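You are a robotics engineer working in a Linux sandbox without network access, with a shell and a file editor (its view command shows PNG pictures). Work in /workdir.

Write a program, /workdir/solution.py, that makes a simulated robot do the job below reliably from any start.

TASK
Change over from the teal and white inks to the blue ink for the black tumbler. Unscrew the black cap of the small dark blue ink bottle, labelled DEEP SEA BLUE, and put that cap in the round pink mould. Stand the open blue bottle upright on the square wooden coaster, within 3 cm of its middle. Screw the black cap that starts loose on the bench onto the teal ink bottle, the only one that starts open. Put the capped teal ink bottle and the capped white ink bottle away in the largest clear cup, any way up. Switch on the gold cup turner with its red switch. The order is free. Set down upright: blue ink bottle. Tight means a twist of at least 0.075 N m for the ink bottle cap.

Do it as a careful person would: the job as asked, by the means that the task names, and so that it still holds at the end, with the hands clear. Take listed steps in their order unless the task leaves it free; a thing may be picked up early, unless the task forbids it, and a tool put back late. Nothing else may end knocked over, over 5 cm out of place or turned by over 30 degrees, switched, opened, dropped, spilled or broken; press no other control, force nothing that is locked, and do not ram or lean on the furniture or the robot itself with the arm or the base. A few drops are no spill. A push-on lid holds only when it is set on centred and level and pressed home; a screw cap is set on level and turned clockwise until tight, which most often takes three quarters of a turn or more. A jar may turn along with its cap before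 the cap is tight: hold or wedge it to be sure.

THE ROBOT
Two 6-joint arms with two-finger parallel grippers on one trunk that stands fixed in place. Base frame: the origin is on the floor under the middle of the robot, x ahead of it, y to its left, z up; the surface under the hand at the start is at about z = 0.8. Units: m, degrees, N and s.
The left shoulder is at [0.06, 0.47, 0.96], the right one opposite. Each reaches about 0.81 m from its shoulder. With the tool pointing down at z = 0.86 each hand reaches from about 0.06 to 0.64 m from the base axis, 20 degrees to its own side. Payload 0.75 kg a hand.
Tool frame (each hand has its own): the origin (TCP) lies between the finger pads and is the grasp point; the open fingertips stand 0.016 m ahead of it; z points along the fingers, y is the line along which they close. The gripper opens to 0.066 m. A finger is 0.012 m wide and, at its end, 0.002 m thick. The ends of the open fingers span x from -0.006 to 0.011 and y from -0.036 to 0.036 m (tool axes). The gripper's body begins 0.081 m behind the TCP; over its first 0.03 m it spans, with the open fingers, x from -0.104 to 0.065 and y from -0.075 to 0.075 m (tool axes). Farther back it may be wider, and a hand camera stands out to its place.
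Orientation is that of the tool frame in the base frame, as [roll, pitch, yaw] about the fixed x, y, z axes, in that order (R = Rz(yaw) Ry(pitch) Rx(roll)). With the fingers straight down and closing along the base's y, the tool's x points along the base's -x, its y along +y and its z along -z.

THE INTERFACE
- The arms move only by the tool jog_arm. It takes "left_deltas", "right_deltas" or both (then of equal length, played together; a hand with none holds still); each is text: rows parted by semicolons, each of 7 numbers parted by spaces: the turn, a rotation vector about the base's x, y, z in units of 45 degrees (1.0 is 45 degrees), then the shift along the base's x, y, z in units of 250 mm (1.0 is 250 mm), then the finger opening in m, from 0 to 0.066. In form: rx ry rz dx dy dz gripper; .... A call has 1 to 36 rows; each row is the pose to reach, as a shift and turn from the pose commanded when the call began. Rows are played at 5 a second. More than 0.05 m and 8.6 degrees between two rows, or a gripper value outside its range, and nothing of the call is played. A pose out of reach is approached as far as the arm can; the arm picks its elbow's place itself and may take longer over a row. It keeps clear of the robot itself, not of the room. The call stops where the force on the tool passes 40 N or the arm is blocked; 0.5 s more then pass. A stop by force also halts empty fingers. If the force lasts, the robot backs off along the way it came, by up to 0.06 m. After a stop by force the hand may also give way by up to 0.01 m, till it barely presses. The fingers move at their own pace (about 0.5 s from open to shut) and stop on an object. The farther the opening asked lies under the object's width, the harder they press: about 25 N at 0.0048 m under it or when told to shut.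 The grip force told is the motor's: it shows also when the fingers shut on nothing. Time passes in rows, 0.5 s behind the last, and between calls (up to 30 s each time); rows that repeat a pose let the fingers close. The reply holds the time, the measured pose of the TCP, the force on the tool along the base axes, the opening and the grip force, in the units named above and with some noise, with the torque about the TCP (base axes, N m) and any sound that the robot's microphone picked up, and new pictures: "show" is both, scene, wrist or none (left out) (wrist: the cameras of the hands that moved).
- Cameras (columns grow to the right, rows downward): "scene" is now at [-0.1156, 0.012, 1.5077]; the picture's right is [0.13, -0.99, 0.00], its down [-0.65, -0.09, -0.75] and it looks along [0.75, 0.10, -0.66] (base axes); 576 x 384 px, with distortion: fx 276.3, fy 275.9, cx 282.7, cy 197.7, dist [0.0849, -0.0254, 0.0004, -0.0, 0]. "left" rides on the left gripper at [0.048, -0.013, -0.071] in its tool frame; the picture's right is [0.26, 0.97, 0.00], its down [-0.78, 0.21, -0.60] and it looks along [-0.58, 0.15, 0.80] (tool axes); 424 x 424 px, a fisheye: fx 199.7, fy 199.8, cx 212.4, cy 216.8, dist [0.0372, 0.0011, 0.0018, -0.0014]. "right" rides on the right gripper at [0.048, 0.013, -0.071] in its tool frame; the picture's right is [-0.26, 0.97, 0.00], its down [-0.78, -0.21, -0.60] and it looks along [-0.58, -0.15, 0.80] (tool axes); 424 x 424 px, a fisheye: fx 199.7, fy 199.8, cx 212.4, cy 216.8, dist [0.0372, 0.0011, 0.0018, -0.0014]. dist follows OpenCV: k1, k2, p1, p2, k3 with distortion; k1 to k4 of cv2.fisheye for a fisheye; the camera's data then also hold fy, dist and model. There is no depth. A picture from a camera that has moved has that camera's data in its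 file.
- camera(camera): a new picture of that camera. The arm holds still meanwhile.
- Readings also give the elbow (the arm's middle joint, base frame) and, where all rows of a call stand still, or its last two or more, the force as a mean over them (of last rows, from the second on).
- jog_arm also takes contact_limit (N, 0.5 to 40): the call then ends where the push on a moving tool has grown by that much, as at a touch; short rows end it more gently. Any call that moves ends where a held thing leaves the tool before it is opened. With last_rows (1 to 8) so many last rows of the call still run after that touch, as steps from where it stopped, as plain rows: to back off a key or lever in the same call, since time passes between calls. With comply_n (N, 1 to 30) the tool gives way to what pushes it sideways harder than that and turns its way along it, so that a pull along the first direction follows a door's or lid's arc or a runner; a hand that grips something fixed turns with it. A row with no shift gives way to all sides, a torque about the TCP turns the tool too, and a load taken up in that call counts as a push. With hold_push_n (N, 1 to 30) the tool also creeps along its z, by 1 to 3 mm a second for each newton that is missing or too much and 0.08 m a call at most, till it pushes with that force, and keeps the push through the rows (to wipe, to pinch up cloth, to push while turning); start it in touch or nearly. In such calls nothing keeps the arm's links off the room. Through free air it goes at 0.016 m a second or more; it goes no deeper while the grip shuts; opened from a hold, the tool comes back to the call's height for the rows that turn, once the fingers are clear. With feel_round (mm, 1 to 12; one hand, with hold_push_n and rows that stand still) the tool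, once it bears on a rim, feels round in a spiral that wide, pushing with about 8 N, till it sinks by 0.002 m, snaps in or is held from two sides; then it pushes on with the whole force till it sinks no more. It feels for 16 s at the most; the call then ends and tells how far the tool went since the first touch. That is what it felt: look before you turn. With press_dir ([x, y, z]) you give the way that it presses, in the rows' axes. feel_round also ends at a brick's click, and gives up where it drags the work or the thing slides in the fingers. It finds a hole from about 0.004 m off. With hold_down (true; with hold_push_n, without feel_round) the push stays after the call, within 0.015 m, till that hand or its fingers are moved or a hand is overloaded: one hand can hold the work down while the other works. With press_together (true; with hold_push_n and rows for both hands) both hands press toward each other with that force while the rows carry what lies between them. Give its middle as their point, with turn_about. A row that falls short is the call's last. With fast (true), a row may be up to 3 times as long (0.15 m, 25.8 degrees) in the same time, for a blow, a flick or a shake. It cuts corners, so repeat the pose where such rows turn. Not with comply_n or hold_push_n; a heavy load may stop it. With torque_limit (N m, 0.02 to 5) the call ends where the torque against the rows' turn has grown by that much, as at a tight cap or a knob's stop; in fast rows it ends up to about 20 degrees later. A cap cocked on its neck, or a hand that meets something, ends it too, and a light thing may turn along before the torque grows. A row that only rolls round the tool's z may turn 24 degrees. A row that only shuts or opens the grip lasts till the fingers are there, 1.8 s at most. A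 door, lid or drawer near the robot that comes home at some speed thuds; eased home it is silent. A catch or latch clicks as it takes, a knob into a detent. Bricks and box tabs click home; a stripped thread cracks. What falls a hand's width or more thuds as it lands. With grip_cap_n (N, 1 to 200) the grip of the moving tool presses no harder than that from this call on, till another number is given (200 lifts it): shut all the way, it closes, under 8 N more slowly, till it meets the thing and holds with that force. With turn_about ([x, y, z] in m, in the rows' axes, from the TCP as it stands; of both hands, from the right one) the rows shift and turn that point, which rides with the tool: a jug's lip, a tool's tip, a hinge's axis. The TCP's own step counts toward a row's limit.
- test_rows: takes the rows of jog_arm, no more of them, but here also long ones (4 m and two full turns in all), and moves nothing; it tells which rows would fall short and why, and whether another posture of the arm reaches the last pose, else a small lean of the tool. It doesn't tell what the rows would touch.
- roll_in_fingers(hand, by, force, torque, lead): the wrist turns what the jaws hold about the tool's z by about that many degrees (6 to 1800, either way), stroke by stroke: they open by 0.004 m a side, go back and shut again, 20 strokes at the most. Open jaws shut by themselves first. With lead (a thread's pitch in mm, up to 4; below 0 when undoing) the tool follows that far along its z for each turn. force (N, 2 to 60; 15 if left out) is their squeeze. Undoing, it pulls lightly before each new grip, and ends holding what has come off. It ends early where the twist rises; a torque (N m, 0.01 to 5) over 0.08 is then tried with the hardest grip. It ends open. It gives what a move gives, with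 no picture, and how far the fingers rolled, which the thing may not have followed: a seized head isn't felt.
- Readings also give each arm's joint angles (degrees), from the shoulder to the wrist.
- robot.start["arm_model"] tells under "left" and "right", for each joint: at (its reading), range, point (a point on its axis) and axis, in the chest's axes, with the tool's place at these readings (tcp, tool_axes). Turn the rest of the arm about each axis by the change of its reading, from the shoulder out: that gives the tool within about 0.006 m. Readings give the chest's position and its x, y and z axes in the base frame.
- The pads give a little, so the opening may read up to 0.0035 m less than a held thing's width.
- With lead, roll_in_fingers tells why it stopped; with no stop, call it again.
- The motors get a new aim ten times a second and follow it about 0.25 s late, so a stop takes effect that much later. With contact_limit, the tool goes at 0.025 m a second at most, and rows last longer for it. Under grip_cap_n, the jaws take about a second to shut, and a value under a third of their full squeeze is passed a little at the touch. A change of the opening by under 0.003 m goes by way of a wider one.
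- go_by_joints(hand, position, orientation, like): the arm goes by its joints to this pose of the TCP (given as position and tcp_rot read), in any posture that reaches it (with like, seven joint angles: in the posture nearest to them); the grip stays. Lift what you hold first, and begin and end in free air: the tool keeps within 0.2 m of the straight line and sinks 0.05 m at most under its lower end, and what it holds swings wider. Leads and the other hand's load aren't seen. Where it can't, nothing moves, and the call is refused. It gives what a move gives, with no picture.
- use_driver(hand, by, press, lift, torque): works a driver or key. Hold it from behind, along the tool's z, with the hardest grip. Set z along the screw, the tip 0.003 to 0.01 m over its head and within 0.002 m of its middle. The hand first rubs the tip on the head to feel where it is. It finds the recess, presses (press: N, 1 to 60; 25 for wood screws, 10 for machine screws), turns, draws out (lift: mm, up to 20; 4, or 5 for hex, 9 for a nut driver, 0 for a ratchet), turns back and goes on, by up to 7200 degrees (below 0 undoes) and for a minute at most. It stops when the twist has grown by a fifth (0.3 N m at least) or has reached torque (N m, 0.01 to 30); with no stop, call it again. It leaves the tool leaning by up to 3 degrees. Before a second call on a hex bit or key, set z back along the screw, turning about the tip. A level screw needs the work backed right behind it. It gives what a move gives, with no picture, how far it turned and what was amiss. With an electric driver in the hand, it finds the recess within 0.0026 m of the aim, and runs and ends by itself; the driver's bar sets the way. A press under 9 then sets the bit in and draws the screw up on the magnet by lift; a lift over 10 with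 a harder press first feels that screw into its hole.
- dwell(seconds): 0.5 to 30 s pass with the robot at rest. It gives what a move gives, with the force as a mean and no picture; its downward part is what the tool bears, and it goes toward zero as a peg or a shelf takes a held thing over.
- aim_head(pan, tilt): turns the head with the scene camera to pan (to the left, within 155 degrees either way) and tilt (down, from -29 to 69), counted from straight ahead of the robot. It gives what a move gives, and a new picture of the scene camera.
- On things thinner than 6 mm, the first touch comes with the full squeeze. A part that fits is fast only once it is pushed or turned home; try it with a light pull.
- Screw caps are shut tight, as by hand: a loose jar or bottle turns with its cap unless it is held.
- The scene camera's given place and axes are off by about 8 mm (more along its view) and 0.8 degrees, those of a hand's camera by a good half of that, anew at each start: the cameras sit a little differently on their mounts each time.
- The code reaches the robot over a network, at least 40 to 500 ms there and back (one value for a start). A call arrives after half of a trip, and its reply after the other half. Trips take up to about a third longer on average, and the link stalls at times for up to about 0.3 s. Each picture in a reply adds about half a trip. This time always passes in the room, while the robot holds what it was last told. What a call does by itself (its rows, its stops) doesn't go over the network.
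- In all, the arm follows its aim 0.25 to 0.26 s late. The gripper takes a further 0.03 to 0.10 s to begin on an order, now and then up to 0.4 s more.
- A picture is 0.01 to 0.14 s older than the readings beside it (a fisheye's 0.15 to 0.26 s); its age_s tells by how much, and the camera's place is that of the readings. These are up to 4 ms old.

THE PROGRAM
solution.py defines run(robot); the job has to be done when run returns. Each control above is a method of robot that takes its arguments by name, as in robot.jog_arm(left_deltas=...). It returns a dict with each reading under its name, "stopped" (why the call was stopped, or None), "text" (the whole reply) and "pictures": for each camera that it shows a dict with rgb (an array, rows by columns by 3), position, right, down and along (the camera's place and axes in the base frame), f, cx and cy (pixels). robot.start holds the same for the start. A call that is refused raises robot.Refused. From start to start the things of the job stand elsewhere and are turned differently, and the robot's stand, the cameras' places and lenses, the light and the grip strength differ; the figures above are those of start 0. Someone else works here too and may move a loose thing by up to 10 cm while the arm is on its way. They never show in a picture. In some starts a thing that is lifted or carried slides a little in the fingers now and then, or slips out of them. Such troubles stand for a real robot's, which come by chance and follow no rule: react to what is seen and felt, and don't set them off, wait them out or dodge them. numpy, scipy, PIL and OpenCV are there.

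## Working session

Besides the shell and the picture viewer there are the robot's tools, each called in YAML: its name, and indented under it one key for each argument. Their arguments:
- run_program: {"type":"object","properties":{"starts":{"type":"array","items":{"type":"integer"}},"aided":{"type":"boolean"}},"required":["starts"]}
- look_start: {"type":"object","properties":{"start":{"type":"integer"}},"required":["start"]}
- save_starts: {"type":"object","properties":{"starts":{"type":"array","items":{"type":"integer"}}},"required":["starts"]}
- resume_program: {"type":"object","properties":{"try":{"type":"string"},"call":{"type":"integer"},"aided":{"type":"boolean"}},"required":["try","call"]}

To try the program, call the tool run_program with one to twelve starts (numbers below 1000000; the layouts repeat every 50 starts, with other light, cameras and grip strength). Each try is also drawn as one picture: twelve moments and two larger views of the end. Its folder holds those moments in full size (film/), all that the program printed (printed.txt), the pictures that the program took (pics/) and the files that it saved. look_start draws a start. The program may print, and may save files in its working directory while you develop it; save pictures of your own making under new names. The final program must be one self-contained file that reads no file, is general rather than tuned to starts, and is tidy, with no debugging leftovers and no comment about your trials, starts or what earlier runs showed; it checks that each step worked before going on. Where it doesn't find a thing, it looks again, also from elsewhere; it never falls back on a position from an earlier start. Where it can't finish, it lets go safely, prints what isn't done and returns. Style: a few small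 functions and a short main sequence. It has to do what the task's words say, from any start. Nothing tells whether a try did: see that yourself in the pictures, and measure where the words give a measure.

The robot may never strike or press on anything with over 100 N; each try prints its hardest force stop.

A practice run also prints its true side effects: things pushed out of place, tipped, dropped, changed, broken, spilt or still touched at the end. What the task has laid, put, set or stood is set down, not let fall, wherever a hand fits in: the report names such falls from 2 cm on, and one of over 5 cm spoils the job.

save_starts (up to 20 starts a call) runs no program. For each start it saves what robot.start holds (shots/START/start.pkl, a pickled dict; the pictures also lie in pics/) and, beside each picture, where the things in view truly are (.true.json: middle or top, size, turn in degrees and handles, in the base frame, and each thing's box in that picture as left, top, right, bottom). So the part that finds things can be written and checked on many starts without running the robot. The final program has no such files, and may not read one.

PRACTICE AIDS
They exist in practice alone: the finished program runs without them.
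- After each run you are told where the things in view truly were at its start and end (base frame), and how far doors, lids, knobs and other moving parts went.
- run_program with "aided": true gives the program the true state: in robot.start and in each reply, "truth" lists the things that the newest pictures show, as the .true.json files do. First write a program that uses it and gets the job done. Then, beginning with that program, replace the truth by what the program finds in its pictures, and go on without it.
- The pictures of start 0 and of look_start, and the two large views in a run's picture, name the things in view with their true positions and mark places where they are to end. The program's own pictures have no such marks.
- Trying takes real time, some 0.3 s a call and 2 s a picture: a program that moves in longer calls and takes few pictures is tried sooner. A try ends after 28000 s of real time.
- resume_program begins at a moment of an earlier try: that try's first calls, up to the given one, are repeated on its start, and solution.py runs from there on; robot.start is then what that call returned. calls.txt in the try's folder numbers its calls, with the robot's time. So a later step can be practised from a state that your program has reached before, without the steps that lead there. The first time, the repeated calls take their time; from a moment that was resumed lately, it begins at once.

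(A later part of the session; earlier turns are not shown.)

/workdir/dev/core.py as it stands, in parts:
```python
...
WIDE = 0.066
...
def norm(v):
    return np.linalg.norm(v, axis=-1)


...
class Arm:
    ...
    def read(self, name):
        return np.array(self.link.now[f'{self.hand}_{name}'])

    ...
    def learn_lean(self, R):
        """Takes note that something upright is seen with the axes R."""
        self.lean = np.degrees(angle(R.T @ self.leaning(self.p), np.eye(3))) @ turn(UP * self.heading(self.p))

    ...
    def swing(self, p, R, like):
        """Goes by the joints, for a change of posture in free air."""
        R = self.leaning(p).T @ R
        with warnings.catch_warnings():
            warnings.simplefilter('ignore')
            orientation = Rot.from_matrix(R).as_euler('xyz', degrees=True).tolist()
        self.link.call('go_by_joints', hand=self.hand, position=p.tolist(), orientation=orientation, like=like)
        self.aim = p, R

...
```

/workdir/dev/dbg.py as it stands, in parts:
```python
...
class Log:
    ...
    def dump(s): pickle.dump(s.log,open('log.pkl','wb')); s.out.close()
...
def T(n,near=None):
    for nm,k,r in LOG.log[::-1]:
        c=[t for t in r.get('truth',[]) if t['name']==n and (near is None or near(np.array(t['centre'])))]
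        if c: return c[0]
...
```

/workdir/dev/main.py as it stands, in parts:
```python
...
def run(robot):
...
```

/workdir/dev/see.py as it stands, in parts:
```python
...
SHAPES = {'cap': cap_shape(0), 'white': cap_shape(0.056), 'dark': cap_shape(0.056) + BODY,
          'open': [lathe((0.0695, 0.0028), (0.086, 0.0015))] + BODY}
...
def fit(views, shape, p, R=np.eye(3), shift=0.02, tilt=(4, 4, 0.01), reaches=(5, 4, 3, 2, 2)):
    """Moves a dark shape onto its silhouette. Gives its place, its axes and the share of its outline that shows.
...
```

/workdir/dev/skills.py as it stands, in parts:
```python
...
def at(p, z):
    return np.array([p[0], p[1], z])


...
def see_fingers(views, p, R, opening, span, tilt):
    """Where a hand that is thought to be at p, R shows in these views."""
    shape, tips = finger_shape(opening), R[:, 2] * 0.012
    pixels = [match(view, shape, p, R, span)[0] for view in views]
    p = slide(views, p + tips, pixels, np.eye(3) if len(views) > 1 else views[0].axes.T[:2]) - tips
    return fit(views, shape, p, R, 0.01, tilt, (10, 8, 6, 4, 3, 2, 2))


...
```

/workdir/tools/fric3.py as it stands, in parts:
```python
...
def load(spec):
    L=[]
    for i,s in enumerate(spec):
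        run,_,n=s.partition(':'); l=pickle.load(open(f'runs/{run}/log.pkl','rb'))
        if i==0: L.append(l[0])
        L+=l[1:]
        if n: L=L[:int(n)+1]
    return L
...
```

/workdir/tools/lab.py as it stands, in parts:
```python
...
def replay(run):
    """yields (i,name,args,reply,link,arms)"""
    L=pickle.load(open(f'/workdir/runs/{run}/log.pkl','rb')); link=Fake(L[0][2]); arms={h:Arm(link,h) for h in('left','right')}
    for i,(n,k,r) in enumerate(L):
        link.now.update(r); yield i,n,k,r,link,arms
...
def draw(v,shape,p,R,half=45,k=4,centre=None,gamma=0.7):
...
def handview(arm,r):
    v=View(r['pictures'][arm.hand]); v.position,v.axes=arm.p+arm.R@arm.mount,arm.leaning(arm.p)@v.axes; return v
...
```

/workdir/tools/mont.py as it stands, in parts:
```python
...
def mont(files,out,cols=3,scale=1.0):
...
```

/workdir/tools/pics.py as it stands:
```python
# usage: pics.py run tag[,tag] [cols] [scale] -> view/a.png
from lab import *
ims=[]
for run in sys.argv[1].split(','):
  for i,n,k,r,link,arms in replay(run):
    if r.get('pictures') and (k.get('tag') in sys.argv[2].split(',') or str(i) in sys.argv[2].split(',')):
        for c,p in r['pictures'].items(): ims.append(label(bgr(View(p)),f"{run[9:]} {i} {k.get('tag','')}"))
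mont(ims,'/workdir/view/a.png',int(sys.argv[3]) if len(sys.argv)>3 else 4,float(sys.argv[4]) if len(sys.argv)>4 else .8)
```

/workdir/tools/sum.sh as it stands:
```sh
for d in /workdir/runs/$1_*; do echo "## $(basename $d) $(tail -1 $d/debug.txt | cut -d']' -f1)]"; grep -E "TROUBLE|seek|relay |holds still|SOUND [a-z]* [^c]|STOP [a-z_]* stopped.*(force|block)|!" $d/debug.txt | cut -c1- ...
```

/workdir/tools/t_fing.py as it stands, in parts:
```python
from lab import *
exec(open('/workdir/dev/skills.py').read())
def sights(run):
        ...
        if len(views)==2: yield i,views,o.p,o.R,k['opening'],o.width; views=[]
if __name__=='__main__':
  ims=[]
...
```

run_program:
  starts: [2,6,14,15]
  aided: true

```text
start 2: the program ran to its end; ended at 424 s after 255 calls; force stops 0; side effects: none; picture: runs/024_start2/film.png
truly, at the start (base frame, m): blue ink bottle middle [0.3, -0.1, 0.843], turned -90.0 degrees; coaster mould middle [0.255, -0.237, 0.807], turned -176.0 degrees; wooden coaster middle [0.414, -0.278, 0.806], turned 74.0 degrees; teal ink bottle middle [0.444, 0.056, 0.843], turned 59.0 degrees; large mixing cup middle [0.401, 0.185, 0.845], turned -41.0 degrees; white ink bottle middle [0.3, 0.25, 0.843], turned -90.0 degrees; turner switch middle [0.65, 0.254, 0.941], turned to -12.0 degrees (shut -12.0, open 12.0); ink bottle cap middle [0.3, 0.25, 0.873], turned -90.0 degrees; ink bottle cap middle [0.32, 0.13, 0.817], turned -90.0 degrees; ink bottle cap middle [0.596, -0.479, 0.873], turned -91.0 degrees; ink bottle cap middle [0.596, -0.429, 0.873], turned -69.0 degrees; ink bottle cap middle [0.597, -0.373, 0.873], turned -89.0 degrees; ink bottle cap middle [0.3, -0.1, 0.873], turned -90.0 degrees; mixing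 cup middle [0.515, 0.37, 0.833], turned -94.0 degrees; yellow ink bottle middle [0.596, -0.479, 0.843], turned -91.0 degrees; orange ink bottle middle [0.596, -0.429, 0.843], turned -69.0 degrees
truly, at the end (base frame, m): blue ink bottle middle [0.405, -0.279, 0.855], turned -141.0 degrees; coaster mould middle [0.253, -0.234, 0.807], turned -176.0 degrees; wooden coaster middle [0.414, -0.278, 0.806], turned 74.0 degrees; teal ink bottle middle [0.444, 0.056, 0.843], turned 59.0 degrees; large mixing cup middle [0.401, 0.183, 0.845], turned -41.0 degrees; white ink bottle middle [0.392, 0.171, 0.847], turned -89.0 degrees; turner switch middle [0.65, 0.254, 0.941], turned to 12.0 degrees (shut -12.0, open 12.0); mixing cup middle [0.525, 0.455, 0.833], turned -108.0 degrees; mixing cup middle [0.515, 0.37, 0.833], turned -94.0 degrees; ink bottle cap middle [0.251, -0.234, 0.821], turned -161.0 degrees; ink bottle cap middle [0.596, -0.479, 0.873], turned -91.0 degrees; ink bottle cap middle [0.596, -0.429, 0.873], turned -69.0 degrees; sponge middle [0.52, 0.61, 0.816]; ink bottle cap middle [0.392, 0.171, 0.877], turned -89.0 degrees; ink bottle cap middle [0.597, -0.373, 0.873], turned -89.0 degrees; yellow ink bottle middle [0.596, -0.479, 0.843], turned -91.0 degrees
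truly, parts that move: turner switch turns from -12 (shut) to 12 (open) degrees: -12 at the start, -12 to 12 on the way, 12 at the end; drive socket turns from 0 (shut) to 360 (open) degrees: 0 at the start, 0 to 83.9 on the way, 83.9 at the end; kitchen scale tare button slides from 0 (shut) to 2 (open) mm: -0 at the start, -0 to -0 on the way, -0 at the end
put_cap_on_teal: it is no longer where it was seen
put_cap_on_teal: it is no longer where it was seen
put_cap_on_teal: it is no longer where it was seen
put_cap_on_teal: it is no longer where it was seen
not done: put cap on teal
not done: tighten teal cap
not done: put teal in cup

start 6: the program ran to its end; ended at 389 s after 250 calls; force stops 0; side effects: none; picture: runs/024_start6/film.png
truly, at the start (base frame, m): blue ink bottle middle [0.35, -0.15, 0.843], turned -90.0 degrees; coaster mould middle [0.34, -0.282, 0.807], turned 38.0 degrees; wooden coaster middle [0.485, -0.274, 0.806], turned -3.0 degrees; teal ink bottle middle [0.356, 0.017, 0.843], turned -174.0 degrees; large mixing cup middle [0.475, 0.149, 0.845], turned -29.0 degrees; white ink bottle middle [0.35, 0.2, 0.843], turned -90.0 degrees; turner switch middle [0.7, 0.204, 0.941], turned to -12.0 degrees (shut -12.0, open 12.0); ink bottle cap middle [0.35, 0.2, 0.873], turned -90.0 degrees; ink bottle cap middle [0.35, -0.15, 0.873], turned -90.0 degrees; ink bottle cap middle [0.37, 0.08, 0.817], turned -90.0 degrees; mixing cup middle [0.565, 0.32, 0.833], turned -94.0 degrees
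truly, at the end (base frame, m): blue ink bottle middle [0.493, -0.271, 0.855], turned 113.0 degrees; coaster mould middle [0.34, -0.279, 0.807], turned 38.0 degrees; wooden coaster middle [0.485, -0.274, 0.806], turned -3.0 degrees; teal ink bottle middle [0.492, 0.163, 0.847], turned 158.0 degrees; large mixing cup middle [0.482, 0.15, 0.845], turned -25.0 degrees; white ink bottle middle [0.473, 0.137, 0.847], turned -81.0 degrees; turner switch middle [0.7, 0.204, 0.941], turned to 12.0 degrees (shut -12.0, open 12.0); ink bottle cap middle [0.345, -0.282, 0.821], turned -172.0 degrees; mixing cup middle [0.575, 0.405, 0.833], turned -108.0 degrees; sponge middle [0.57, 0.56, 0.816]; mixing cup middle [0.565, 0.32, 0.833], turned -94.0 degrees; ink bottle cap middle [0.646, -0.479, 0.873], turned -69.0 degrees; ink bottle cap middle [0.647, -0.423, 0.873], turned -89.0 degrees; ink bottle cap middle [0.646, -0.529, 0.873], turned -91.0 degrees; used cup middle [0.55, 0.675, 0.833], turned -110.0 degrees; ink bottle cap middle [0.492, 0.163, 0.877], turned 59.0 degrees
truly, parts that move: turner switch turns from -12 (shut) to 12 (open) degrees: -12 at the start, -12 to 12 on the way, 12 at the end; drive socket turns from 0 (shut) to 360 (open) degrees: 0 at the start, 0 to 85.7 on the way, 85.7 at the end

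start 14: the program ran to its end; ended at 550 s after 292 calls; force stops 0; side effects: none; picture: runs/024_start14/film.png
truly, at the start (base frame, m): blue ink bottle middle [0.3, -0.1, 0.843], turned -90.0 degrees; coaster mould middle [0.324, -0.237, 0.807], turned -176.0 degrees; wooden coaster middle [0.45, -0.22, 0.806], turned -90.0 degrees; teal ink bottle middle [0.38, 0.024, 0.843], turned 124.0 degrees; large mixing cup middle [0.41, 0.313, 0.845], turned -83.0 degrees; white ink bottle middle [0.3, 0.25, 0.843], turned -90.0 degrees; turner switch middle [0.65, 0.254, 0.941], turned to -12.0 degrees (shut -12.0, open 12.0); ink bottle cap middle [0.3, 0.25, 0.873], turned -90.0 degrees; ink bottle cap middle [0.32, 0.13, 0.817], turned -90.0 degrees; ink bottle cap middle [0.596, -0.479, 0.873], turned -91.0 degrees; ink bottle cap middle [0.596, -0.429, 0.873], turned -69.0 degrees; ink bottle cap middle [0.597, -0.373, 0.873], turned -89.0 degrees; mixing cup middle [0.515, 0.37, 0.833], turned -94.0 degrees; ink bottle cap middle [0.3, -0.1, 0.873], turned -90.0 degrees; yellow ink bottle middle [0.596, -0.479, 0.843], turned -91.0 degrees; orange ink bottle middle [0.596, -0.429, 0.843], turned -69.0 degrees
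truly, at the end (base frame, m): blue ink bottle middle [0.437, -0.221, 0.855], turned -175.0 degrees; coaster mould middle [0.324, -0.237, 0.807], turned -176.0 degrees; wooden coaster middle [0.45, -0.22, 0.806], turned -90.0 degrees; teal ink bottle middle [0.38, 0.024, 0.843], turned 124.0 degrees; large mixing cup middle [0.412, 0.308, 0.845], turned -85.0 degrees; white ink bottle middle [0.405, 0.294, 0.847], turned -76.0 degrees; turner switch middle [0.65, 0.254, 0.941], turned to 12.0 degrees (shut -12.0, open 12.0); ink bottle cap middle [0.405, 0.294, 0.877], turned -76.0 degrees; mixing cup middle [0.525, 0.455, 0.833], turned -108.0 degrees; mixing cup middle [0.515, 0.37, 0.833], turned -94.0 degrees; ink bottle cap middle [0.317, -0.238, 0.821], turned -165.0 degrees; ink bottle cap middle [0.596, -0.479, 0.873], turned -91.0 degrees; ink bottle cap middle [0.596, -0.429, 0.873], turned -69.0 degrees; sponge middle [0.52, 0.61, 0.816]; ink bottle cap middle [0.597, -0.373, 0.873], turned -89.0 degrees; yellow ink bottle middle [0.596, -0.479, 0.843], turned -91.0 degrees
truly, parts that move: turner switch turns from -12 (shut) to 12 (open) degrees: -12 at the start, -12 to 12 on the way, 12 at the end; drive socket turns from 0 (shut) to 360 (open) degrees: 0 at the start, 0 to 93.1 on the way, 93.1 at the end; kitchen scale tare button slides from 0 (shut) to 2 (open) mm: -0 at the start, -0 to -0 on the way, -0 at the end
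put_cap_on_teal: it is no longer where it was seen
put_cap_on_teal: it is no longer where it was seen
put_cap_on_teal: it is no longer where it was seen
put_cap_on_teal: it is no longer where it was seen
not done: put cap on teal
not done: tighten teal cap
not done: put teal in cup

start 15: the program ran to its end; ended at 427 s after 296 calls; force stops 0; side effects: none; picture: runs/024_start15/film.png
truly, at the start (base frame, m): blue ink bottle middle [0.35, -0.1, 0.843], turned -90.0 degrees; coaster mould middle [0.31, -0.279, 0.807], turned 83.0 degrees; wooden coaster middle [0.446, -0.24, 0.806], turned 162.0 degrees; teal ink bottle middle [0.423, 0.116, 0.843], turned -74.0 degrees; large mixing cup middle [0.431, 0.374, 0.845], turned -7.0 degrees; white ink bottle middle [0.35, 0.25, 0.843], turned -90.0 degrees; turner switch middle [0.7, 0.254, 0.941], turned to -12.0 degrees (shut -12.0, open 12.0); ink bottle cap middle [0.35, 0.25, 0.873], turned -90.0 degrees; ink bottle cap middle [0.37, 0.13, 0.817], turned -90.0 degrees; ink bottle cap middle [0.35, -0.1, 0.873], turned -90.0 degrees; ink bottle cap middle [0.646, -0.479, 0.873], turned -91.0 degrees
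truly, at the end (base frame, m): blue ink bottle middle [0.441, -0.243, 0.855], turned 124.0 degrees; coaster mould middle [0.31, -0.279, 0.807], turned 83.0 degrees; wooden coaster middle [0.446, -0.24, 0.806], turned 162.0 degrees; teal ink bottle middle [0.441, 0.389, 0.847], turned -103.0 degrees; large mixing cup middle [0.437, 0.375, 0.845], turned -1.0 degrees; white ink bottle middle [0.437, 0.36, 0.847], turned -56.0 degrees; turner switch middle [0.7, 0.254, 0.941], turned to 12.0 degrees (shut -12.0, open 12.0); ink bottle cap middle [0.441, 0.389, 0.877], turned 15.0 degrees; ink bottle cap middle [0.437, 0.36, 0.877], turned -56.0 degrees; ink bottle cap middle [0.305, -0.28, 0.821], turned -168.0 degrees; mixing cup middle [0.575, 0.455, 0.833], turned -108.0 degrees; mixing cup middle [0.565, 0.37, 0.833], turned -94.0 degrees; ink bottle cap middle [0.646, -0.479, 0.873], turned -91.0 degrees; ink bottle cap middle [0.646, -0.429, 0.873], turned -69.0 degrees; sponge middle [0.57, 0.61, 0.816]; ink bottle cap middle [0.647, -0.373, 0.873], turned -89.0 degrees
truly, parts that move: turner switch turns from -12 (shut) to 12 (open) degrees: -12 at the start, -12 to 12 on the way, 12 at the end; drive socket turns from 0 (shut) to 360 (open) degrees: 0 at the start, 0 to 79.6 on the way, 79.6 at the end; kitchen scale tare button slides from 0 (shut) to 2 (open) mm: -0 at the start, -0 to -0 on the way, -0 at the end
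```

```bash
cd /workdir; sh tools/sum.sh 024; for s in 2 14; do grep -A14 -m1 "= put_cap_on_teal" runs/024_start$s/debug.txt | cut -c1-170; done; grep -hE "over|stands|calib|holder seen" runs/024_*/debug.txt | cut -d']' -f2- | cut -c1-80 | paste - - -
```

```text
## 024_start14 [288 540s]
[174 327s] TROUBLE it is no longer where it was seen
[216 402s] TROUBLE it is no longer where it was seen
[240 449s] TROUBLE it is no longer where it was seen
[266 496s] TROUBLE it is no longer where it was seen
[269 496s] NOT DONE! put_cap_on_teal
[269 496s] NOT DONE! tighten_teal_cap
[269 496s] NOT DONE! put_teal_in_cup
h 0.94 h 0.45 
## 024_start15 [292 419s]
h 0.97 h 0.97 h 0.54 h 1.0 row 7 
## 024_start2 [251 415s]
[169 279s] TROUBLE it is no longer where it was seen
[189 312s] TROUBLE it is no longer where it was seen
[209 345s] TROUBLE it is no longer where it was seen
[229 378s] TROUBLE it is no longer where it was seen
[232 378s] NOT DONE! put_cap_on_teal
[232 378s] NOT DONE! tighten_teal_cap
[232 378s] NOT DONE! put_teal_in_cup
h 0.99 h 0.62 
## 024_start6 [246 380s]
h 0.73 h 0.93 row 10 
[155 254s] ===== put_cap_on_teal
[162 269s] search open [0.4429 0.0492 0.8   ] 0.9
[164 271s] locate [0.4435 0.0522 0.7955] seen lean [-1.5 -0.3 -0. ] score 0.68 dark True ('true', [0.5, 3.8])
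[167 276s]   track drift [ 1.1 -0.4  0.1] off [-1.5  0.8 79.5] 0.47
[169 279s]   track drift [-0.  -0.4  0. ] off [ 0.   1.6 57. ] 0.27
[169 279s] TROUBLE it is no longer where it was seen
[170 279s] then | tcp [0.446 0.051 0.853] roll 1 w 0.0442 Fz -0.4 Mz -0.03 | teal  [0.444, 0.056, 0.843] tilt 0 yaw 59
[171 279s] then | tcp [ 0.302 -0.47   1.114] roll -0 w 0.0338 Fz -0.2 Mz 0.03 |
[172 279s] ===== put_cap_on_teal
[182 302s] search open [0.4431 0.0495 0.8   ] 0.91
[184 304s] locate [0.4433 0.052  0.7959] seen lean [-1.3 -0.3 -0. ] score 0.66 dark True ('true', [0.7, 4.0])
[187 309s]   track drift [0.4 0.6 0.1] off [-2.2  0.1 77.2] 0.42
[189 312s]   track drift [ 0.  -0.2  0.2] off [-1.5  0.4 55.5] 0.33
[189 312s] TROUBLE it is no longer where it was seen
[190 312s] then | tcp [0.444 0.051 0.852] roll 0 w 0.0442 Fz -1.2 Mz 0.02 | teal  [0.444, 0.056, 0.843] tilt 0 yaw 59
[157 295s] ===== put_cap_on_teal
[164 311s] search open [0.3709 0.0104 0.8   ] 0.85
[167 316s] search open [0.3735 0.0118 0.8   ] 0.83
[169 319s] locate [0.3764 0.0184 0.7975] seen lean [-4.3  2.1 -0. ] score 0.72 dark True ('true', [3.6, 5.6])
[172 324s]   track drift [ 0.1 -0.8  0.1] off [ 1.2 -0.1 81.1] 0.59
[174 327s]   track drift [ 2.4 -3.1  0.1] off [-2.5  4.3 58.8] 0.34
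[174 327s] TROUBLE it is no longer where it was seen
[175 327s] then | tcp [0.378 0.017 0.856] roll 3 w 0.0439 Fz -0.8 Mz 0.02 | teal  [0.38, 0.024, 0.843] tilt 0 yaw 124
[176 327s] then | tcp [ 0.301 -0.47   1.115] roll 0 w 0.0332 Fz -0.3 Mz 0.02 |
[177 327s] ===== put_cap_on_teal
[187 354s] search open [0.3729 0.0141 0.8   ] 0.75
[190 358s] search open [0.3735 0.013  0.8   ] 0.78
[192 361s] locate [0.3763 0.0193 0.7967] seen lean [-4.9  2.3 -0. ] score 0.74 dark True ('true', [3.7, 4.7])
[194 364s]   track drift [-0.1  0.1 -0. ] off [  0.1   0.3 134.6] 0.67
[197 369s]   track drift [-1.  -0.4 -0. ] off [  1.    1.  106.8] 0.59
 calib left [-0.5  2.7  6.6] 1.0	 calib right [-2.2  0.4  1.2] 1.0	 holder seen [ 13.8 -11.3   0.9] [-0.3  0.1 -2.9] 0.92
 holder seen [11.7 -9.8  3.9] [-0.1  0.8 -1.6] 0.56	   over [ 1.3 -1.2  0. ] 0.72	 stands [-13.4  -4.1   0. ] 0.89
   over [ 2.6 -0.6  0. ] 0.78	 stands [-6.7 -2.2  0. ] 1.0	 calib left [-0.9  6.   7.3] 1.0
 calib right [-1.7 -1.   0.8] 0.85	 holder seen [-4.3  2.8 -8.2] [-4.9 -0.6 -3.8] 0.79	 holder seen [-9.9  3.7 -5.9] [-4.6  0.1 -3.8] 0.66
   over [ 2.3 -0.5  0. ] 0.71	 stands [-3.7 -5.3  0. ] 0.91	   over [ 4.6 -0.3  0. ] 0.81
 stands [-3.7 -2.2  0. ] 1.0	 holder seen [ 3.7 -6.3  2.9] [-0.3  0.1  2.5] 0.81	 holder seen [ 0.7 -6.1  6.1] [-0.5  0.   2.5] 0.52
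 calib left [-5.2  4.3  6.2] 0.99	 calib right [ 5.9  0.2 -2.2] 1.0	 holder seen [ 8.5  2.9 -5.9] [ 0.4  0.2 -0. ] 0.96
 holder seen [ 5.5  2.8 -4.5] [0.3 2.4 0.2] 0.83	   over [ 1.  -0.6  0. ] 0.69	 stands [-9.1 -4.6  0. ] 0.73
   over [ 4.8 -3.1  0. ] 0.79	 stands [-4.   1.6  0. ] 1.0	 calib left [4.5 0.1 2.5] 0.99
 calib right [-4.1 -0.5  1.7] 0.93	 holder seen [ 4.9 -3.4  1.3] [5.6 0.  0.1] 0.87	 holder seen [-1.  -3.5  3.5] [ 5.4  2.2 -0.8] 0.72
   over [-1.5  2.8  0. ] 0.64	 stands [4.4 3.7 0. ] 0.68	   over [4.2 3.1 0. ] 0.73
 stands [3.3 3.3 0. ] 1.0	 holder seen [-2.6 -8.3 -5.6] [ 2.5 -0.4 -2.3] 0.96	 holder seen [-5.3 -7.7 -3.3] [ 2.   0.1 -3.4] 0.82
```

```bash
cd /workdir; grep -hE "loosened|stood|unscrewed|lifted.*blue" runs/024_*/debug.txt | sed -E 's/ in coaster.*//; s/tcp //' | cut -d']' -f2- | cut -c1-150; grep -B7 -E "TROUBLE" runs/024_start14/debug.txt | sed -n 10,36p | cut -c1-120;  cd tools; python3 pics.py 024_start2 164,167,169 3 1; cp ../view/a.png ../view/b.png; python3 pics.py 024_start14 172,174,216,240 4 1
```

```text
 loosened | [ 0.42  -0.12   1.052] roll -149 w 0.0209 Fz 5.6 Mz -0.04 | blue  [0.421, -0.122, 1.016] tilt 0 yaw -92 cap [0, 0, 32] tilt 0 rel 270
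 stood | [ 0.447 -0.216  0.89 ] roll 166 w 0.0209 Fz 6.6 Mz -0.01 | blue  [0.446, -0.219, 0.856] tilt 6 yaw -56 cap [2, 2, 31] tilt 6 rel 270
 unscrewed | [ 0.443 -0.216  0.89 ] roll -164 w 0.0208 Fz 0.4 Mz -0.01 | blue  [0.442, -0.219, 0.856] tilt 5 yaw -87 cap [2, 1, 32] tilt 5 rel 271
 lifted | [ 0.44  -0.217  0.932] roll -165 w 0.0208 Fz -2.1 Mz 0.02 | blue  [0.438, -0.22, 0.897] tilt 7 yaw -86 cap [4, 1, 32] tilt 7 rel 271
 stood | [ 0.446 -0.215  0.89 ] roll 166 w 0.0207 Fz 5.4 Mz -0.01 | blue  [0.444, -0.219, 0.856] tilt 10 yaw -54 cap [4, 4, 32] tilt 10 rel 271
 unscrewed | [ 0.442 -0.216  0.89 ] roll -164 w 0.0205 Fz 3.2 Mz -0.05 | blue  [0.441, -0.217, 0.855] tilt 3 yaw -178 cap [2, 0, 33] tilt 4 rel 9
 lifted | [ 0.438 -0.216  0.93 ] roll -165 w 0.0205 Fz 2.4 Mz 0.06 | blue  [0.437, -0.221, 0.855] tilt 0 yaw -175 cap [3, 3, 73] tilt 5 rel 6
 loosened | [ 0.417 -0.117  1.054] roll -149 w 0.0206 Fz 11.6 Mz -0.06 | blue  [0.42, -0.118, 1.02] tilt 1 yaw -86 cap [0, -1, 32] tilt 1 rel 269
 stood | [ 0.441 -0.24   0.888] roll 165 w 0.0206 Fz 6.6 Mz 0.0 | blue  [0.442, -0.24, 0.855] tilt 2 yaw -53 cap [1, 1, 32] tilt 2 rel 269
 unscrewed | [ 0.439 -0.238  0.89 ] roll -164 w 0.0206 Fz 2.1 Mz -0.05 | blue  [0.441, -0.239, 0.856] tilt 0 yaw -99 cap [0, 0, 32] tilt 0 rel 286
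 lifted | [ 0.436 -0.241  0.928] roll -165 w 0.0206 Fz 1.1 Mz -0.02 | blue  [0.438, -0.242, 0.894] tilt 2 yaw -99 cap [1, 0, 32] tilt 2 rel 286
 stood | [ 0.442 -0.241  0.888] roll 165 w 0.0202 Fz 7.2 Mz -0.05 | blue  [0.443, -0.241, 0.855] tilt 1 yaw -68 cap [0, 1, 32] tilt 1 rel 285
 unscrewed | [ 0.438 -0.24   0.888] roll -164 w 0.0202 Fz 5.7 Mz -0.05 | blue  [0.441, -0.241, 0.855] tilt 1 yaw -98 cap [0, 0, 32] tilt 1 rel 286
 lifted | [ 0.435 -0.243  0.929] roll -165 w 0.0202 Fz -5.3 Mz 0.04 | blue  [0.437, -0.245, 0.895] tilt 1 yaw -97 cap [1, 1, 32] tilt 1 rel 285
 stood | [ 0.441 -0.239  0.888] roll 166 w 0.0201 Fz 5.1 Mz 0.05 | blue  [0.443, -0.239, 0.855] tilt 1 yaw -67 cap [0, 0, 32] tilt 1 rel 287
 unscrewed | [ 0.44  -0.24   0.889] roll -164 w 0.0201 Fz 5.1 Mz -0.05 | blue  [0.442, -0.241, 0.855] tilt 1 yaw 124 cap [1, 0, 32] tilt 1 rel 66
 lifted | [ 0.44  -0.242  0.93 ] roll -165 w 0.0201 Fz -0.5 Mz -0.02 | blue  [0.441, -0.243, 0.855] tilt 0 yaw 124 cap [1, 0, 73] tilt 2 rel 66
 loosened | [ 0.414 -0.118  1.052] roll -149 w 0.021 Fz 14.5 Mz -0.06 | blue  [0.42, -0.122, 1.026] tilt 0 yaw -91 cap [0, 0, 32] tilt 0 rel 271
 stood | [ 0.414 -0.274  0.882] roll 169 w 0.0209 Fz 14.7 Mz 0.02 | blue  [0.416, -0.274, 0.856] tilt 6 yaw -62 cap [3, 3, 31] tilt 6 rel 270
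 unscrewed | [ 0.411 -0.27   0.882] roll -160 w 0.0209 Fz 5.8 Mz -0.07 | blue  [0.416, -0.272, 0.855] tilt 3 yaw -175 cap [1, 0, 33] tilt 3 rel 354
 lifted | [ 0.407 -0.272  0.92 ] roll -161 w 0.0209 Fz -2.6 Mz -0.01 | blue  [0.411, -0.274, 0.893] tilt 3 yaw -174 cap [1, 1, 32] tilt 3 rel 353
 stood | [ 0.413 -0.274  0.882] roll 170 w 0.0209 Fz 5.8 Mz -0.06 | blue  [0.416, -0.274, 0.855] tilt 5 yaw -143 cap [1, 2, 33] tilt 5 rel 353
 unscrewed | [ 0.408 -0.273  0.882] roll -160 w 0.0206 Fz 9.6 Mz -0.07 | blue  [0.413, -0.276, 0.855] tilt 3 yaw -138 cap [1, 2, 33] tilt 3 rel 318
 lifted | [ 0.405 -0.275  0.92 ] roll -161 w 0.0206 Fz -0.4 Mz -0.02 | blue  [0.405, -0.279, 0.855] tilt 0 yaw -141 cap [6, 3, 71] tilt 4 rel 322
 loosened | [ 0.418 -0.118  1.044] roll -149 w 0.0205 Fz 14.2 Mz -0.09 | blue  [0.42, -0.115, 1.014] tilt 1 yaw -80 cap [0, 0, 31] tilt 1 rel 269
 stood | [ 0.489 -0.277  0.885] roll 166 w 0.0205 Fz 6.8 Mz -0.02 | blue  [0.491, -0.275, 0.855] tilt 2 yaw -55 cap [1, 1, 32] tilt 2 rel 269
 unscrewed | [ 0.49  -0.273  0.885] roll -163 w 0.0208 Fz 7.6 Mz -0.11 | blue  [0.493, -0.271, 0.855] tilt 1 yaw 113 cap [0, 0, 32] tilt 1 rel 71
 lifted | [ 0.491 -0.272  0.92 ] roll -163 w 0.0208 Fz -1.8 Mz -0.02 | blue  [0.493, -0.271, 0.855] tilt 0 yaw 113 cap [1, 1, 68] tilt 0 rel 71
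[197 369s]   track drift [-1.  -0.4 -0. ] off [  1.    1.  106.8] 0.59
[199 372s]   track drift [-0.1  0.3 -0. ] off [-0.  -0.5 92.3] 0.48
[205 384s] search cap [0.3172 0.1241 0.8   ] 1.0
[209 390s] search cap [0.3178 0.1233 0.8   ] 1.0
[211 393s] locate [0.3151 0.1252 0.7969] seen lean [-0.3 -1.7 -0. ] score 0.99 dark True ('true', [4.9, 4.8])
[214 399s]   track drift [-0.2 -0.4  0.1] off [-0.4  0.9 52.4] 0.56
[216 402s]   track drift [ 0.6 -0.7  0.1] off [-0.9  2.  29.6] 0.37
[216 402s] TROUBLE it is no longer where it was seen
--
[218 402s] then | tcp [ 0.301 -0.47   1.116] roll 0 w 0.0332 Fz -0.4 Mz 0.06 |
[219 402s] ===== put_cap_on_teal
[230 432s] search open [0.3727 0.01   0.8   ] 0.83
[233 437s] search open [0.3732 0.0125 0.8   ] 0.85
[235 440s] locate [0.3764 0.0195 0.7984] seen lean [-5.3  2.1 -0. ] score 0.74 dark True ('true', [3.6, 4.5])
[238 446s]   track drift [ 1.  -2.6 -0. ] off [-0.9  2.5 78.1] 0.48
[240 449s]   track drift [ 0.7 -1.9 -0. ] off [-1.8  3.2 56.6] 0.4
[240 449s] TROUBLE it is no longer where it was seen
--
[243 449s] ===== put_cap_on_teal
[254 477s] search open [0.3708 0.0112 0.8   ] 0.82
[257 482s] search open [0.3727 0.0125 0.8   ] 0.87
[259 485s] locate [0.3761 0.0191 0.7975] seen lean [-5.   2.3 -0. ] score 0.76 dark True ('true', [3.9, 4.9])
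[262 490s]   track drift [ 1.2 -2.6  0.1] off [-2.6  3.4 75.1] 0.56
[264 493s]   track drift [ 1.  -1.3  0.1] off [-1.5  1.6 58.2] 0.4
[266 496s]   track drift [-0.1  0.7  0.2] off [ 0.3 -1.6 49.9] 0.36
[266 496s] TROUBLE it is no longer where it was seen
```

View /workdir/view/a.png

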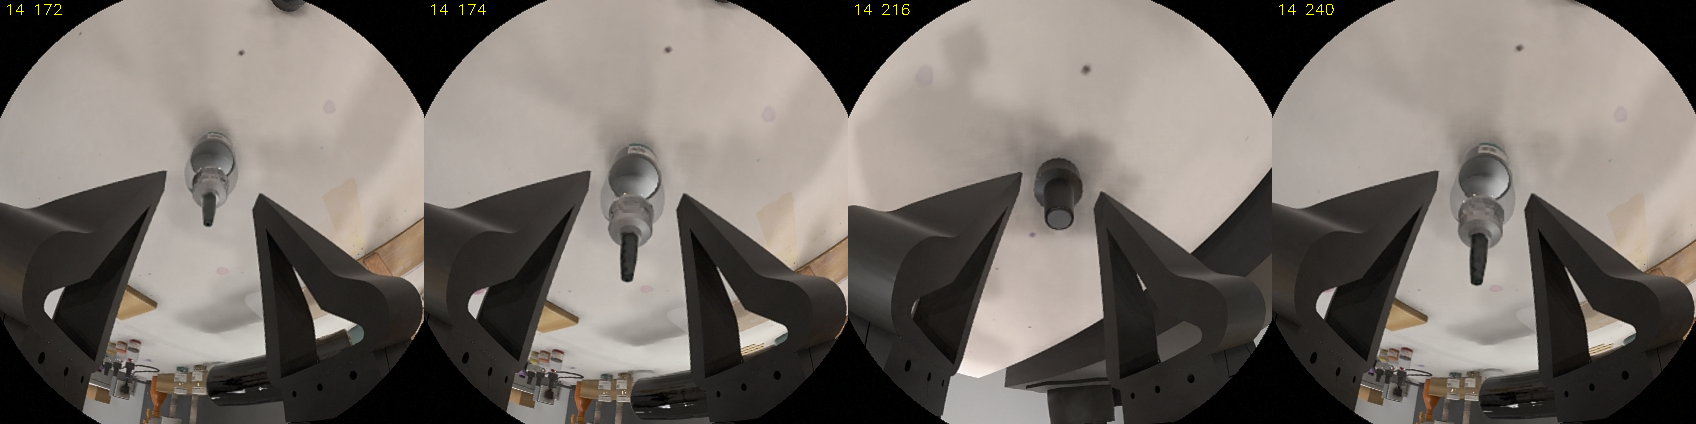

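```bash
cd /workdir/tools; cat > t_track.py <<'E'
from lab import *
def say(*a): pass
exec(open('/workdir/dev/skills.py').read())
K={'blue':'dark','teal':'open'}
def episodes(run):
  cal=set(); cur=None
  for i,n,k,r,link,arms in replay(run):
    if n=='go_by_joints': arms[k['hand']].lean=np.zeros(3)
    if n=='jog_arm':
        for h in arms:
            if h+'_deltas' in k:
                arms[h].opening=float(k[h+'_deltas'].split()[-1])
                if arms[h].opening==0 and cur and cur['hand']==h: yield cur; cur=None
    if n!='camera' or k['camera']=='scene': continue
    h=k['camera']; a=arms[h]; t=k.get('tag')
    if h not in cal:
        cal.add(h); p,_,sc=see_fingers([handview(a,r)],a.p,a.R,WIDE,26,.01); a.mount=a.mount+(a.p-p)@a.R
    if t=='locate':
        if cur: yield cur; cur=None
        v0=handview(a,r)
    elif t=='locate2':
        kind=K.get(k['name'],k['name']); views=[v0,handview(a,r)]; shape=SHAPES[kind]
        p,R,_=fit(views[:1],shape,k['p'],shift=(.02,.02,.002),tilt=(2,2,.01)); p,R,s=fit(views,shape,p,R,reaches=(10,8,6,4,3,2,2))
        p=a.p+R.T@(p-a.p); a.learn_lean(R); cur=dict(run=run,i=i,kind=kind,hand=h,p=p,score=s,views=[],tcp=[],loc=views)
    elif t is None and cur and cur['hand']==h and 'truth' in r and norm((a.p-cur['p'])[:2])<.015:
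        cur['views'].append(handview(a,r)); cur['tcp'].append((a.p,a.R,i))
  if cur: yield cur
if __name__=='__main__':
  E=[e for run in sorted(os.listdir('/workdir/runs')) if run[:3] in sys.argv[1].split(',') for e in episodes(run) if e['views']]
  pickle.dump(E,open('/workdir/view/eps.pkl','wb')); print(len(E))
E
python3 t_track.py 022,023,024; cat > t_track2.py <<'E'
from t_track import *
E=pickle.load(open('/workdir/view/eps.pkl','rb'))
for e in E:
  if e['run'][:3]!='024' and e['kind'] not in sys.argv[1]: continue
  out=''
  for zs,tl in ((.0003,.01),(.003,.01),(.003,(2,2,.01))):
    p=e['p']; sc=[]
    for v in e['views']:
        p,R,s=fit([v],SHAPES[e['kind']],p,shift=(.005,.005,zs),tilt=tl,reaches=(8,6,4,3,2,2)); sc.append(s)
    out+=' | %.2f %5.1f %5.1f'%(min(sc),(p-e['p'])@e['tcp'][-1][1][:,0]*1000,(p[2]-.8)*1000)
  print(e['run'][1:3],e['run'][9:].ljust(2),e['kind'].ljust(5),'h%3.0f'%((e['tcp'][-1][0][2]-.8)*1000),'z%5.1f'%((e['p'][2]-.8)*1000),out,Rot.from_matrix(R).as_rotvec(degrees=True)[:2].round(1))
E
python3 t_track2.py cap
```

```text
68
22 1  cap   h 23 z  1.0  | 0.92   1.6   3.1 | 0.92   1.8   3.4 | 0.95   2.1   4.6 [ 1.5 -1.1]
22 4  cap   h 20 z -2.4  | 0.51   0.7  -0.2 | 0.86   1.6   1.0 | 0.86   1.7   1.4 [ 0.7 -0. ]
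23 11 cap   h 18 z -6.6  | 0.37  -0.2  -6.4 | 0.73   2.7   0.1 | 0.93   3.1   1.3 [ 2.  -0.5]
23 13 cap   h 21 z -4.8  | 0.35  -1.4  -4.6 | 0.93   1.2   2.8 | 0.93   1.1   2.8 [ 0.1 -0. ]
23 3  cap   h 15 z-11.6  | 0.35  -1.3 -11.4 | 0.82   2.6  -2.6 | 0.95   2.8  -1.7 [ 1.6 -0.4]
23 6  cap   h 22 z  0.1  | 0.95   1.1   0.6 | 0.95   1.2   0.6 | 0.97   1.3   1.0 [-1.1  0.4]
23 8  cap   h 20 z -6.0  | 0.37   0.5  -5.8 | 0.72   3.0   0.5 | 0.87   3.5   2.1 [-0.9 -1.9]
24 14 white h 75 z -1.9  | 0.81   3.1   1.1 | 0.94   3.3   1.4 | 0.92   2.1   2.3 [-1.5  0.6]
24 14 dark  h 76 z -3.6  | 0.65   1.0  -1.4 | 0.77   1.5  -0.7 | 0.85  -0.1  -0.5 [-1.5  0.7]
24 14 open  h 56 z -2.5  | 0.34  -4.6  -2.4 | 0.55   0.2   0.9 | 0.59  -2.3   5.1 [-0.8 -3. ]
24 14 open  h 89 z -3.3  | 0.48  -0.2  -3.4 | 0.55  -1.7  -6.9 | 0.72   0.5   5.4 [ 3.3 -0.5]
24 14 cap   h 27 z -3.1  | 0.37   1.2  -2.8 | 0.80   3.3   1.9 | 0.98   3.4   3.0 [ 2.2 -0.3]
24 14 open  h 55 z -1.6  | 0.40  -4.6  -1.6 | 0.46  -0.0   1.5 | 0.24  -0.5  11.9 [-2.3  0.3]
24 14 open  h 48 z -2.5  | 0.36  -3.8  -2.1 | 0.43   0.3   2.1 | 0.38   0.1  15.7 [-2.  -4.2]
24 15 white h 73 z -4.6  | 0.58   1.9  -1.5 | 0.87   2.1  -1.2 | 0.93   1.2  -0.2 [-1.7 -0.1]
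24 15 dark  h 75 z -2.7  | 0.61   0.1  -1.7 | 0.75   1.9   0.3 | 0.87  -0.7   1.0 [-2.3  0.6]
24 15 open  h 87 z -5.3  | 0.54  -1.0  -5.2 | 0.57  -0.0  -3.5 | 0.67   0.3   1.5 [1.3 1.9]
24 15 cap   h 16 z -6.0  | 0.40   1.9  -5.5 | 0.86   3.7  -0.4 | 0.86   3.8  -0.2 [ 0.1 -0.5]
24 2  white h 74 z -3.4  | 0.79   2.1  -0.6 | 0.91   2.3  -0.2 | 0.92   0.7   1.0 [-1.6  1. ]
24 2  dark  h 66 z -8.3  | 0.59  -3.1  -7.1 | 0.77   0.1  -4.0 | 0.85  -1.9  -3.6 [-1.8  0.6]
24 2  open  h 53 z -4.5  | 0.27  -1.3  -4.4 | 0.67   2.1   0.2 | 0.67   2.1  -0.0 [0.  0.2]
24 2  open  h 52 z -4.1  | 0.33   0.1  -3.9 | 0.69   2.6   0.2 | 0.72   2.7   1.6 [-0.9 -0.9]
24 2  open  h 55 z -4.1  | 0.34  -0.3  -3.9 | 0.69   2.3  -0.3 | 0.71   2.4  -0.0 [ 0.2 -0.3]
24 2  open  h 51 z -4.1  | 0.24  -0.9  -3.9 | 0.66   2.6   0.3 | 0.74   2.7   1.8 [-1.  -0.8]
24 6  white h 74 z -1.7  | 0.92   1.6  -0.0 | 0.93   1.7   0.2 | 0.92   1.0   0.8 [-1.   0.3]
24 6  dark  h 71 z -3.7  | 0.74  -0.2  -2.0 | 0.79   1.1  -0.6 | 0.87   0.3   0.3 [-1.  -0.1]
24 6  open  h 92 z -2.3  | 0.68   1.5  -2.4 | 0.68   1.7  -1.8 | 0.69   1.5  -2.6 [-0.1 -0.5]
24 6  cap   h 18 z -0.2  | 0.93   1.2   0.4 | 0.95   1.2   0.5 | 0.97   1.2   0.8 [-1.1  0.5]
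```

```bash
cd /workdir/tools; cat > t_track3.py <<'E'
from t_track import *
E=pickle.load(open('/workdir/view/eps.pkl','rb'))
bench={}; ims=[]
for e in E:
  if e['kind']!='open':
    p=at(e['p'],bench.get((e['run'],e['hand']),.8)); sc=[]
    for v in e['views']:
        p,R,s=fit([v],SHAPES[e['kind']],p,shift=(.005,.005,.002),tilt=.01,reaches=(8,6,4,3,2,2)); sc.append(s)
    bench[e['run'],e['hand']]=p[2]
    if min(sc)<.7: print('   low',e['run'],e['kind'],np.round(sc,2))
    continue
  out=''; X=e['tcp'][-1][1]
  for shape in (SHAPES['open'],SHAPES['open'][:1]):
    p=at(e['p'],bench.get((e['run'],e['hand']),.8)); out+=' |'
    for v in e['views'][:3]:
        p,R,s=fit([v],shape,p,shift=(.005,.005,.0001),tilt=.01,reaches=(8,6,4,3,2,2)); out+=' %4.1f %4.1f (%.0f)'%(*((p-e['p'])@X*1000)[:2],s*100)
  ims.append(draw(v,SHAPES['open'],p,R,(35,75),2))
  print(e['run'][1:3],e['run'][9:].ljust(2),'h%3.0f'%((e['tcp'][-1][0][2]-.8)*1000),'z%4.1f'%((p[2]-.8)*1000),out)
mont(ims,'/workdir/view/a.png',10,1)
E
python3 t_track3.py
```

```text
   low 022_start0 dark [0.63 0.62 0.61 0.59 0.6  0.58]
22 1  h 93 z 2.5  |  0.1 -0.8 (90)  0.2 -0.2 (80) -1.4  0.5 (63) |  0.8 -0.8 (86)  0.4 -0.3 (92) -0.4  0.3 (62)
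22 4  h 47 z 0.7  | -1.0  1.2 (57) -1.6  1.2 (47) -5.6  2.8 (53) | -1.0  1.2 (94) -1.6  1.2 (76) -2.5  1.6 (58)
22 4  h 96 z 0.7  |  1.7 -0.9 (69)  1.6 -0.6 (67)  1.3 -0.9 (62) |  1.7 -1.1 (98)  1.5 -0.6 (98)  1.3 -0.9 (87)
   low 022_start7 white [0.08 0.16 0.12 0.1 ]
23 11 h 91 z 1.1  |  3.2  0.8 (48)  3.1  0.5 (51)  2.7  0.7 (55) |  3.5  0.3 (81)  3.1  0.4 (79)  2.9  0.3 (84)
23 13 h 44 z-0.2  |  1.9  2.7 (64)  2.0  3.5 (53)  2.1  4.1 (56) |  1.9  2.7 (100)  2.0  3.5 (80)  2.1  4.2 (80)
23 13 h 93 z 0.5  |  0.4 -0.7 (72)  1.3 -0.1 (64)  0.5  0.7 (47) |  1.0 -0.7 (90)  1.3 -0.1 (91)  1.2  0.5 (70)
23 3  h 39 z-2.3  |  0.2  0.8 (64) -0.1  1.1 (65) -0.5  1.2 (63) |  0.3  0.7 (99) -0.1  1.1 (98) -0.5  1.2 (96)
23 3  h 89 z-2.3  |  1.0 -0.2 (74)  1.6 -0.8 (60)  1.1 -1.0 (57) |  2.6 -0.8 (95)  1.7 -0.9 (90)  1.1 -1.1 (90)
23 6  h 91 z 0.3  |  1.6 -0.1 (65)  1.0 -0.7 (68)  1.9 -0.9 (58) |  1.9 -0.0 (81)  1.2 -0.9 (93)  2.1 -1.0 (92)
23 8  h 90 z 0.9  |  2.2 -0.1 (62)  2.5 -0.4 (79)  2.4 -0.4 (68) |  2.3 -0.3 (83)  2.4 -0.4 (96)  2.4 -0.4 (84)
24 14 h 56 z 1.4  |  1.3 -0.9 (67)  0.7 -1.3 (52) |  1.4 -1.0 (100)  0.8 -1.3 (72)
24 14 h 89 z 1.4  |  1.9 -0.1 (58)  2.6  0.6 (55)  2.3  1.2 (53) |  2.1 -0.1 (99)  2.6  0.6 (81)  2.3  1.2 (81)
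24 14 h 55 z 1.9  | -0.0 -1.3 (54)  0.5 -2.3 (46) | -0.0 -1.4 (80)  0.9 -2.5 (75)
24 14 h 48 z 2.0  | -0.2 -1.3 (51)  0.3 -1.7 (48)  0.1 -1.4 (43) | -0.1 -1.4 (80)  0.4 -1.7 (67)  0.2 -1.6 (50)
24 15 h 87 z-1.2  |  1.5 -0.8 (63)  1.4 -0.9 (63)  1.5 -1.3 (58) |  1.6 -0.9 (93)  1.4 -0.9 (86)  1.5 -1.3 (80)
24 2  h 53 z-0.2  |  2.0 -0.1 (84)  1.9 -0.1 (65) |  1.9 -0.1 (99)  1.7 -0.1 (69)
24 2  h 52 z-0.2  |  2.4  0.2 (81)  2.3  0.3 (66) |  2.3  0.2 (100)  2.1  0.4 (72)
24 2  h 55 z-0.2  |  1.9 -0.8 (78)  2.3 -1.0 (70) |  1.9 -0.9 (100)  2.3 -1.1 (78)
24 2  h 51 z-0.2  |  2.0  0.4 (73)  2.1  0.7 (58) |  2.0  0.5 (96)  1.9  0.7 (67)
24 6  h 92 z 0.2  |  0.4 -0.5 (56)  1.7 -0.4 (51)  2.6 -1.0 (72) |  1.3 -0.3 (79)  1.8 -0.5 (80)  3.0 -1.1 (92)
```

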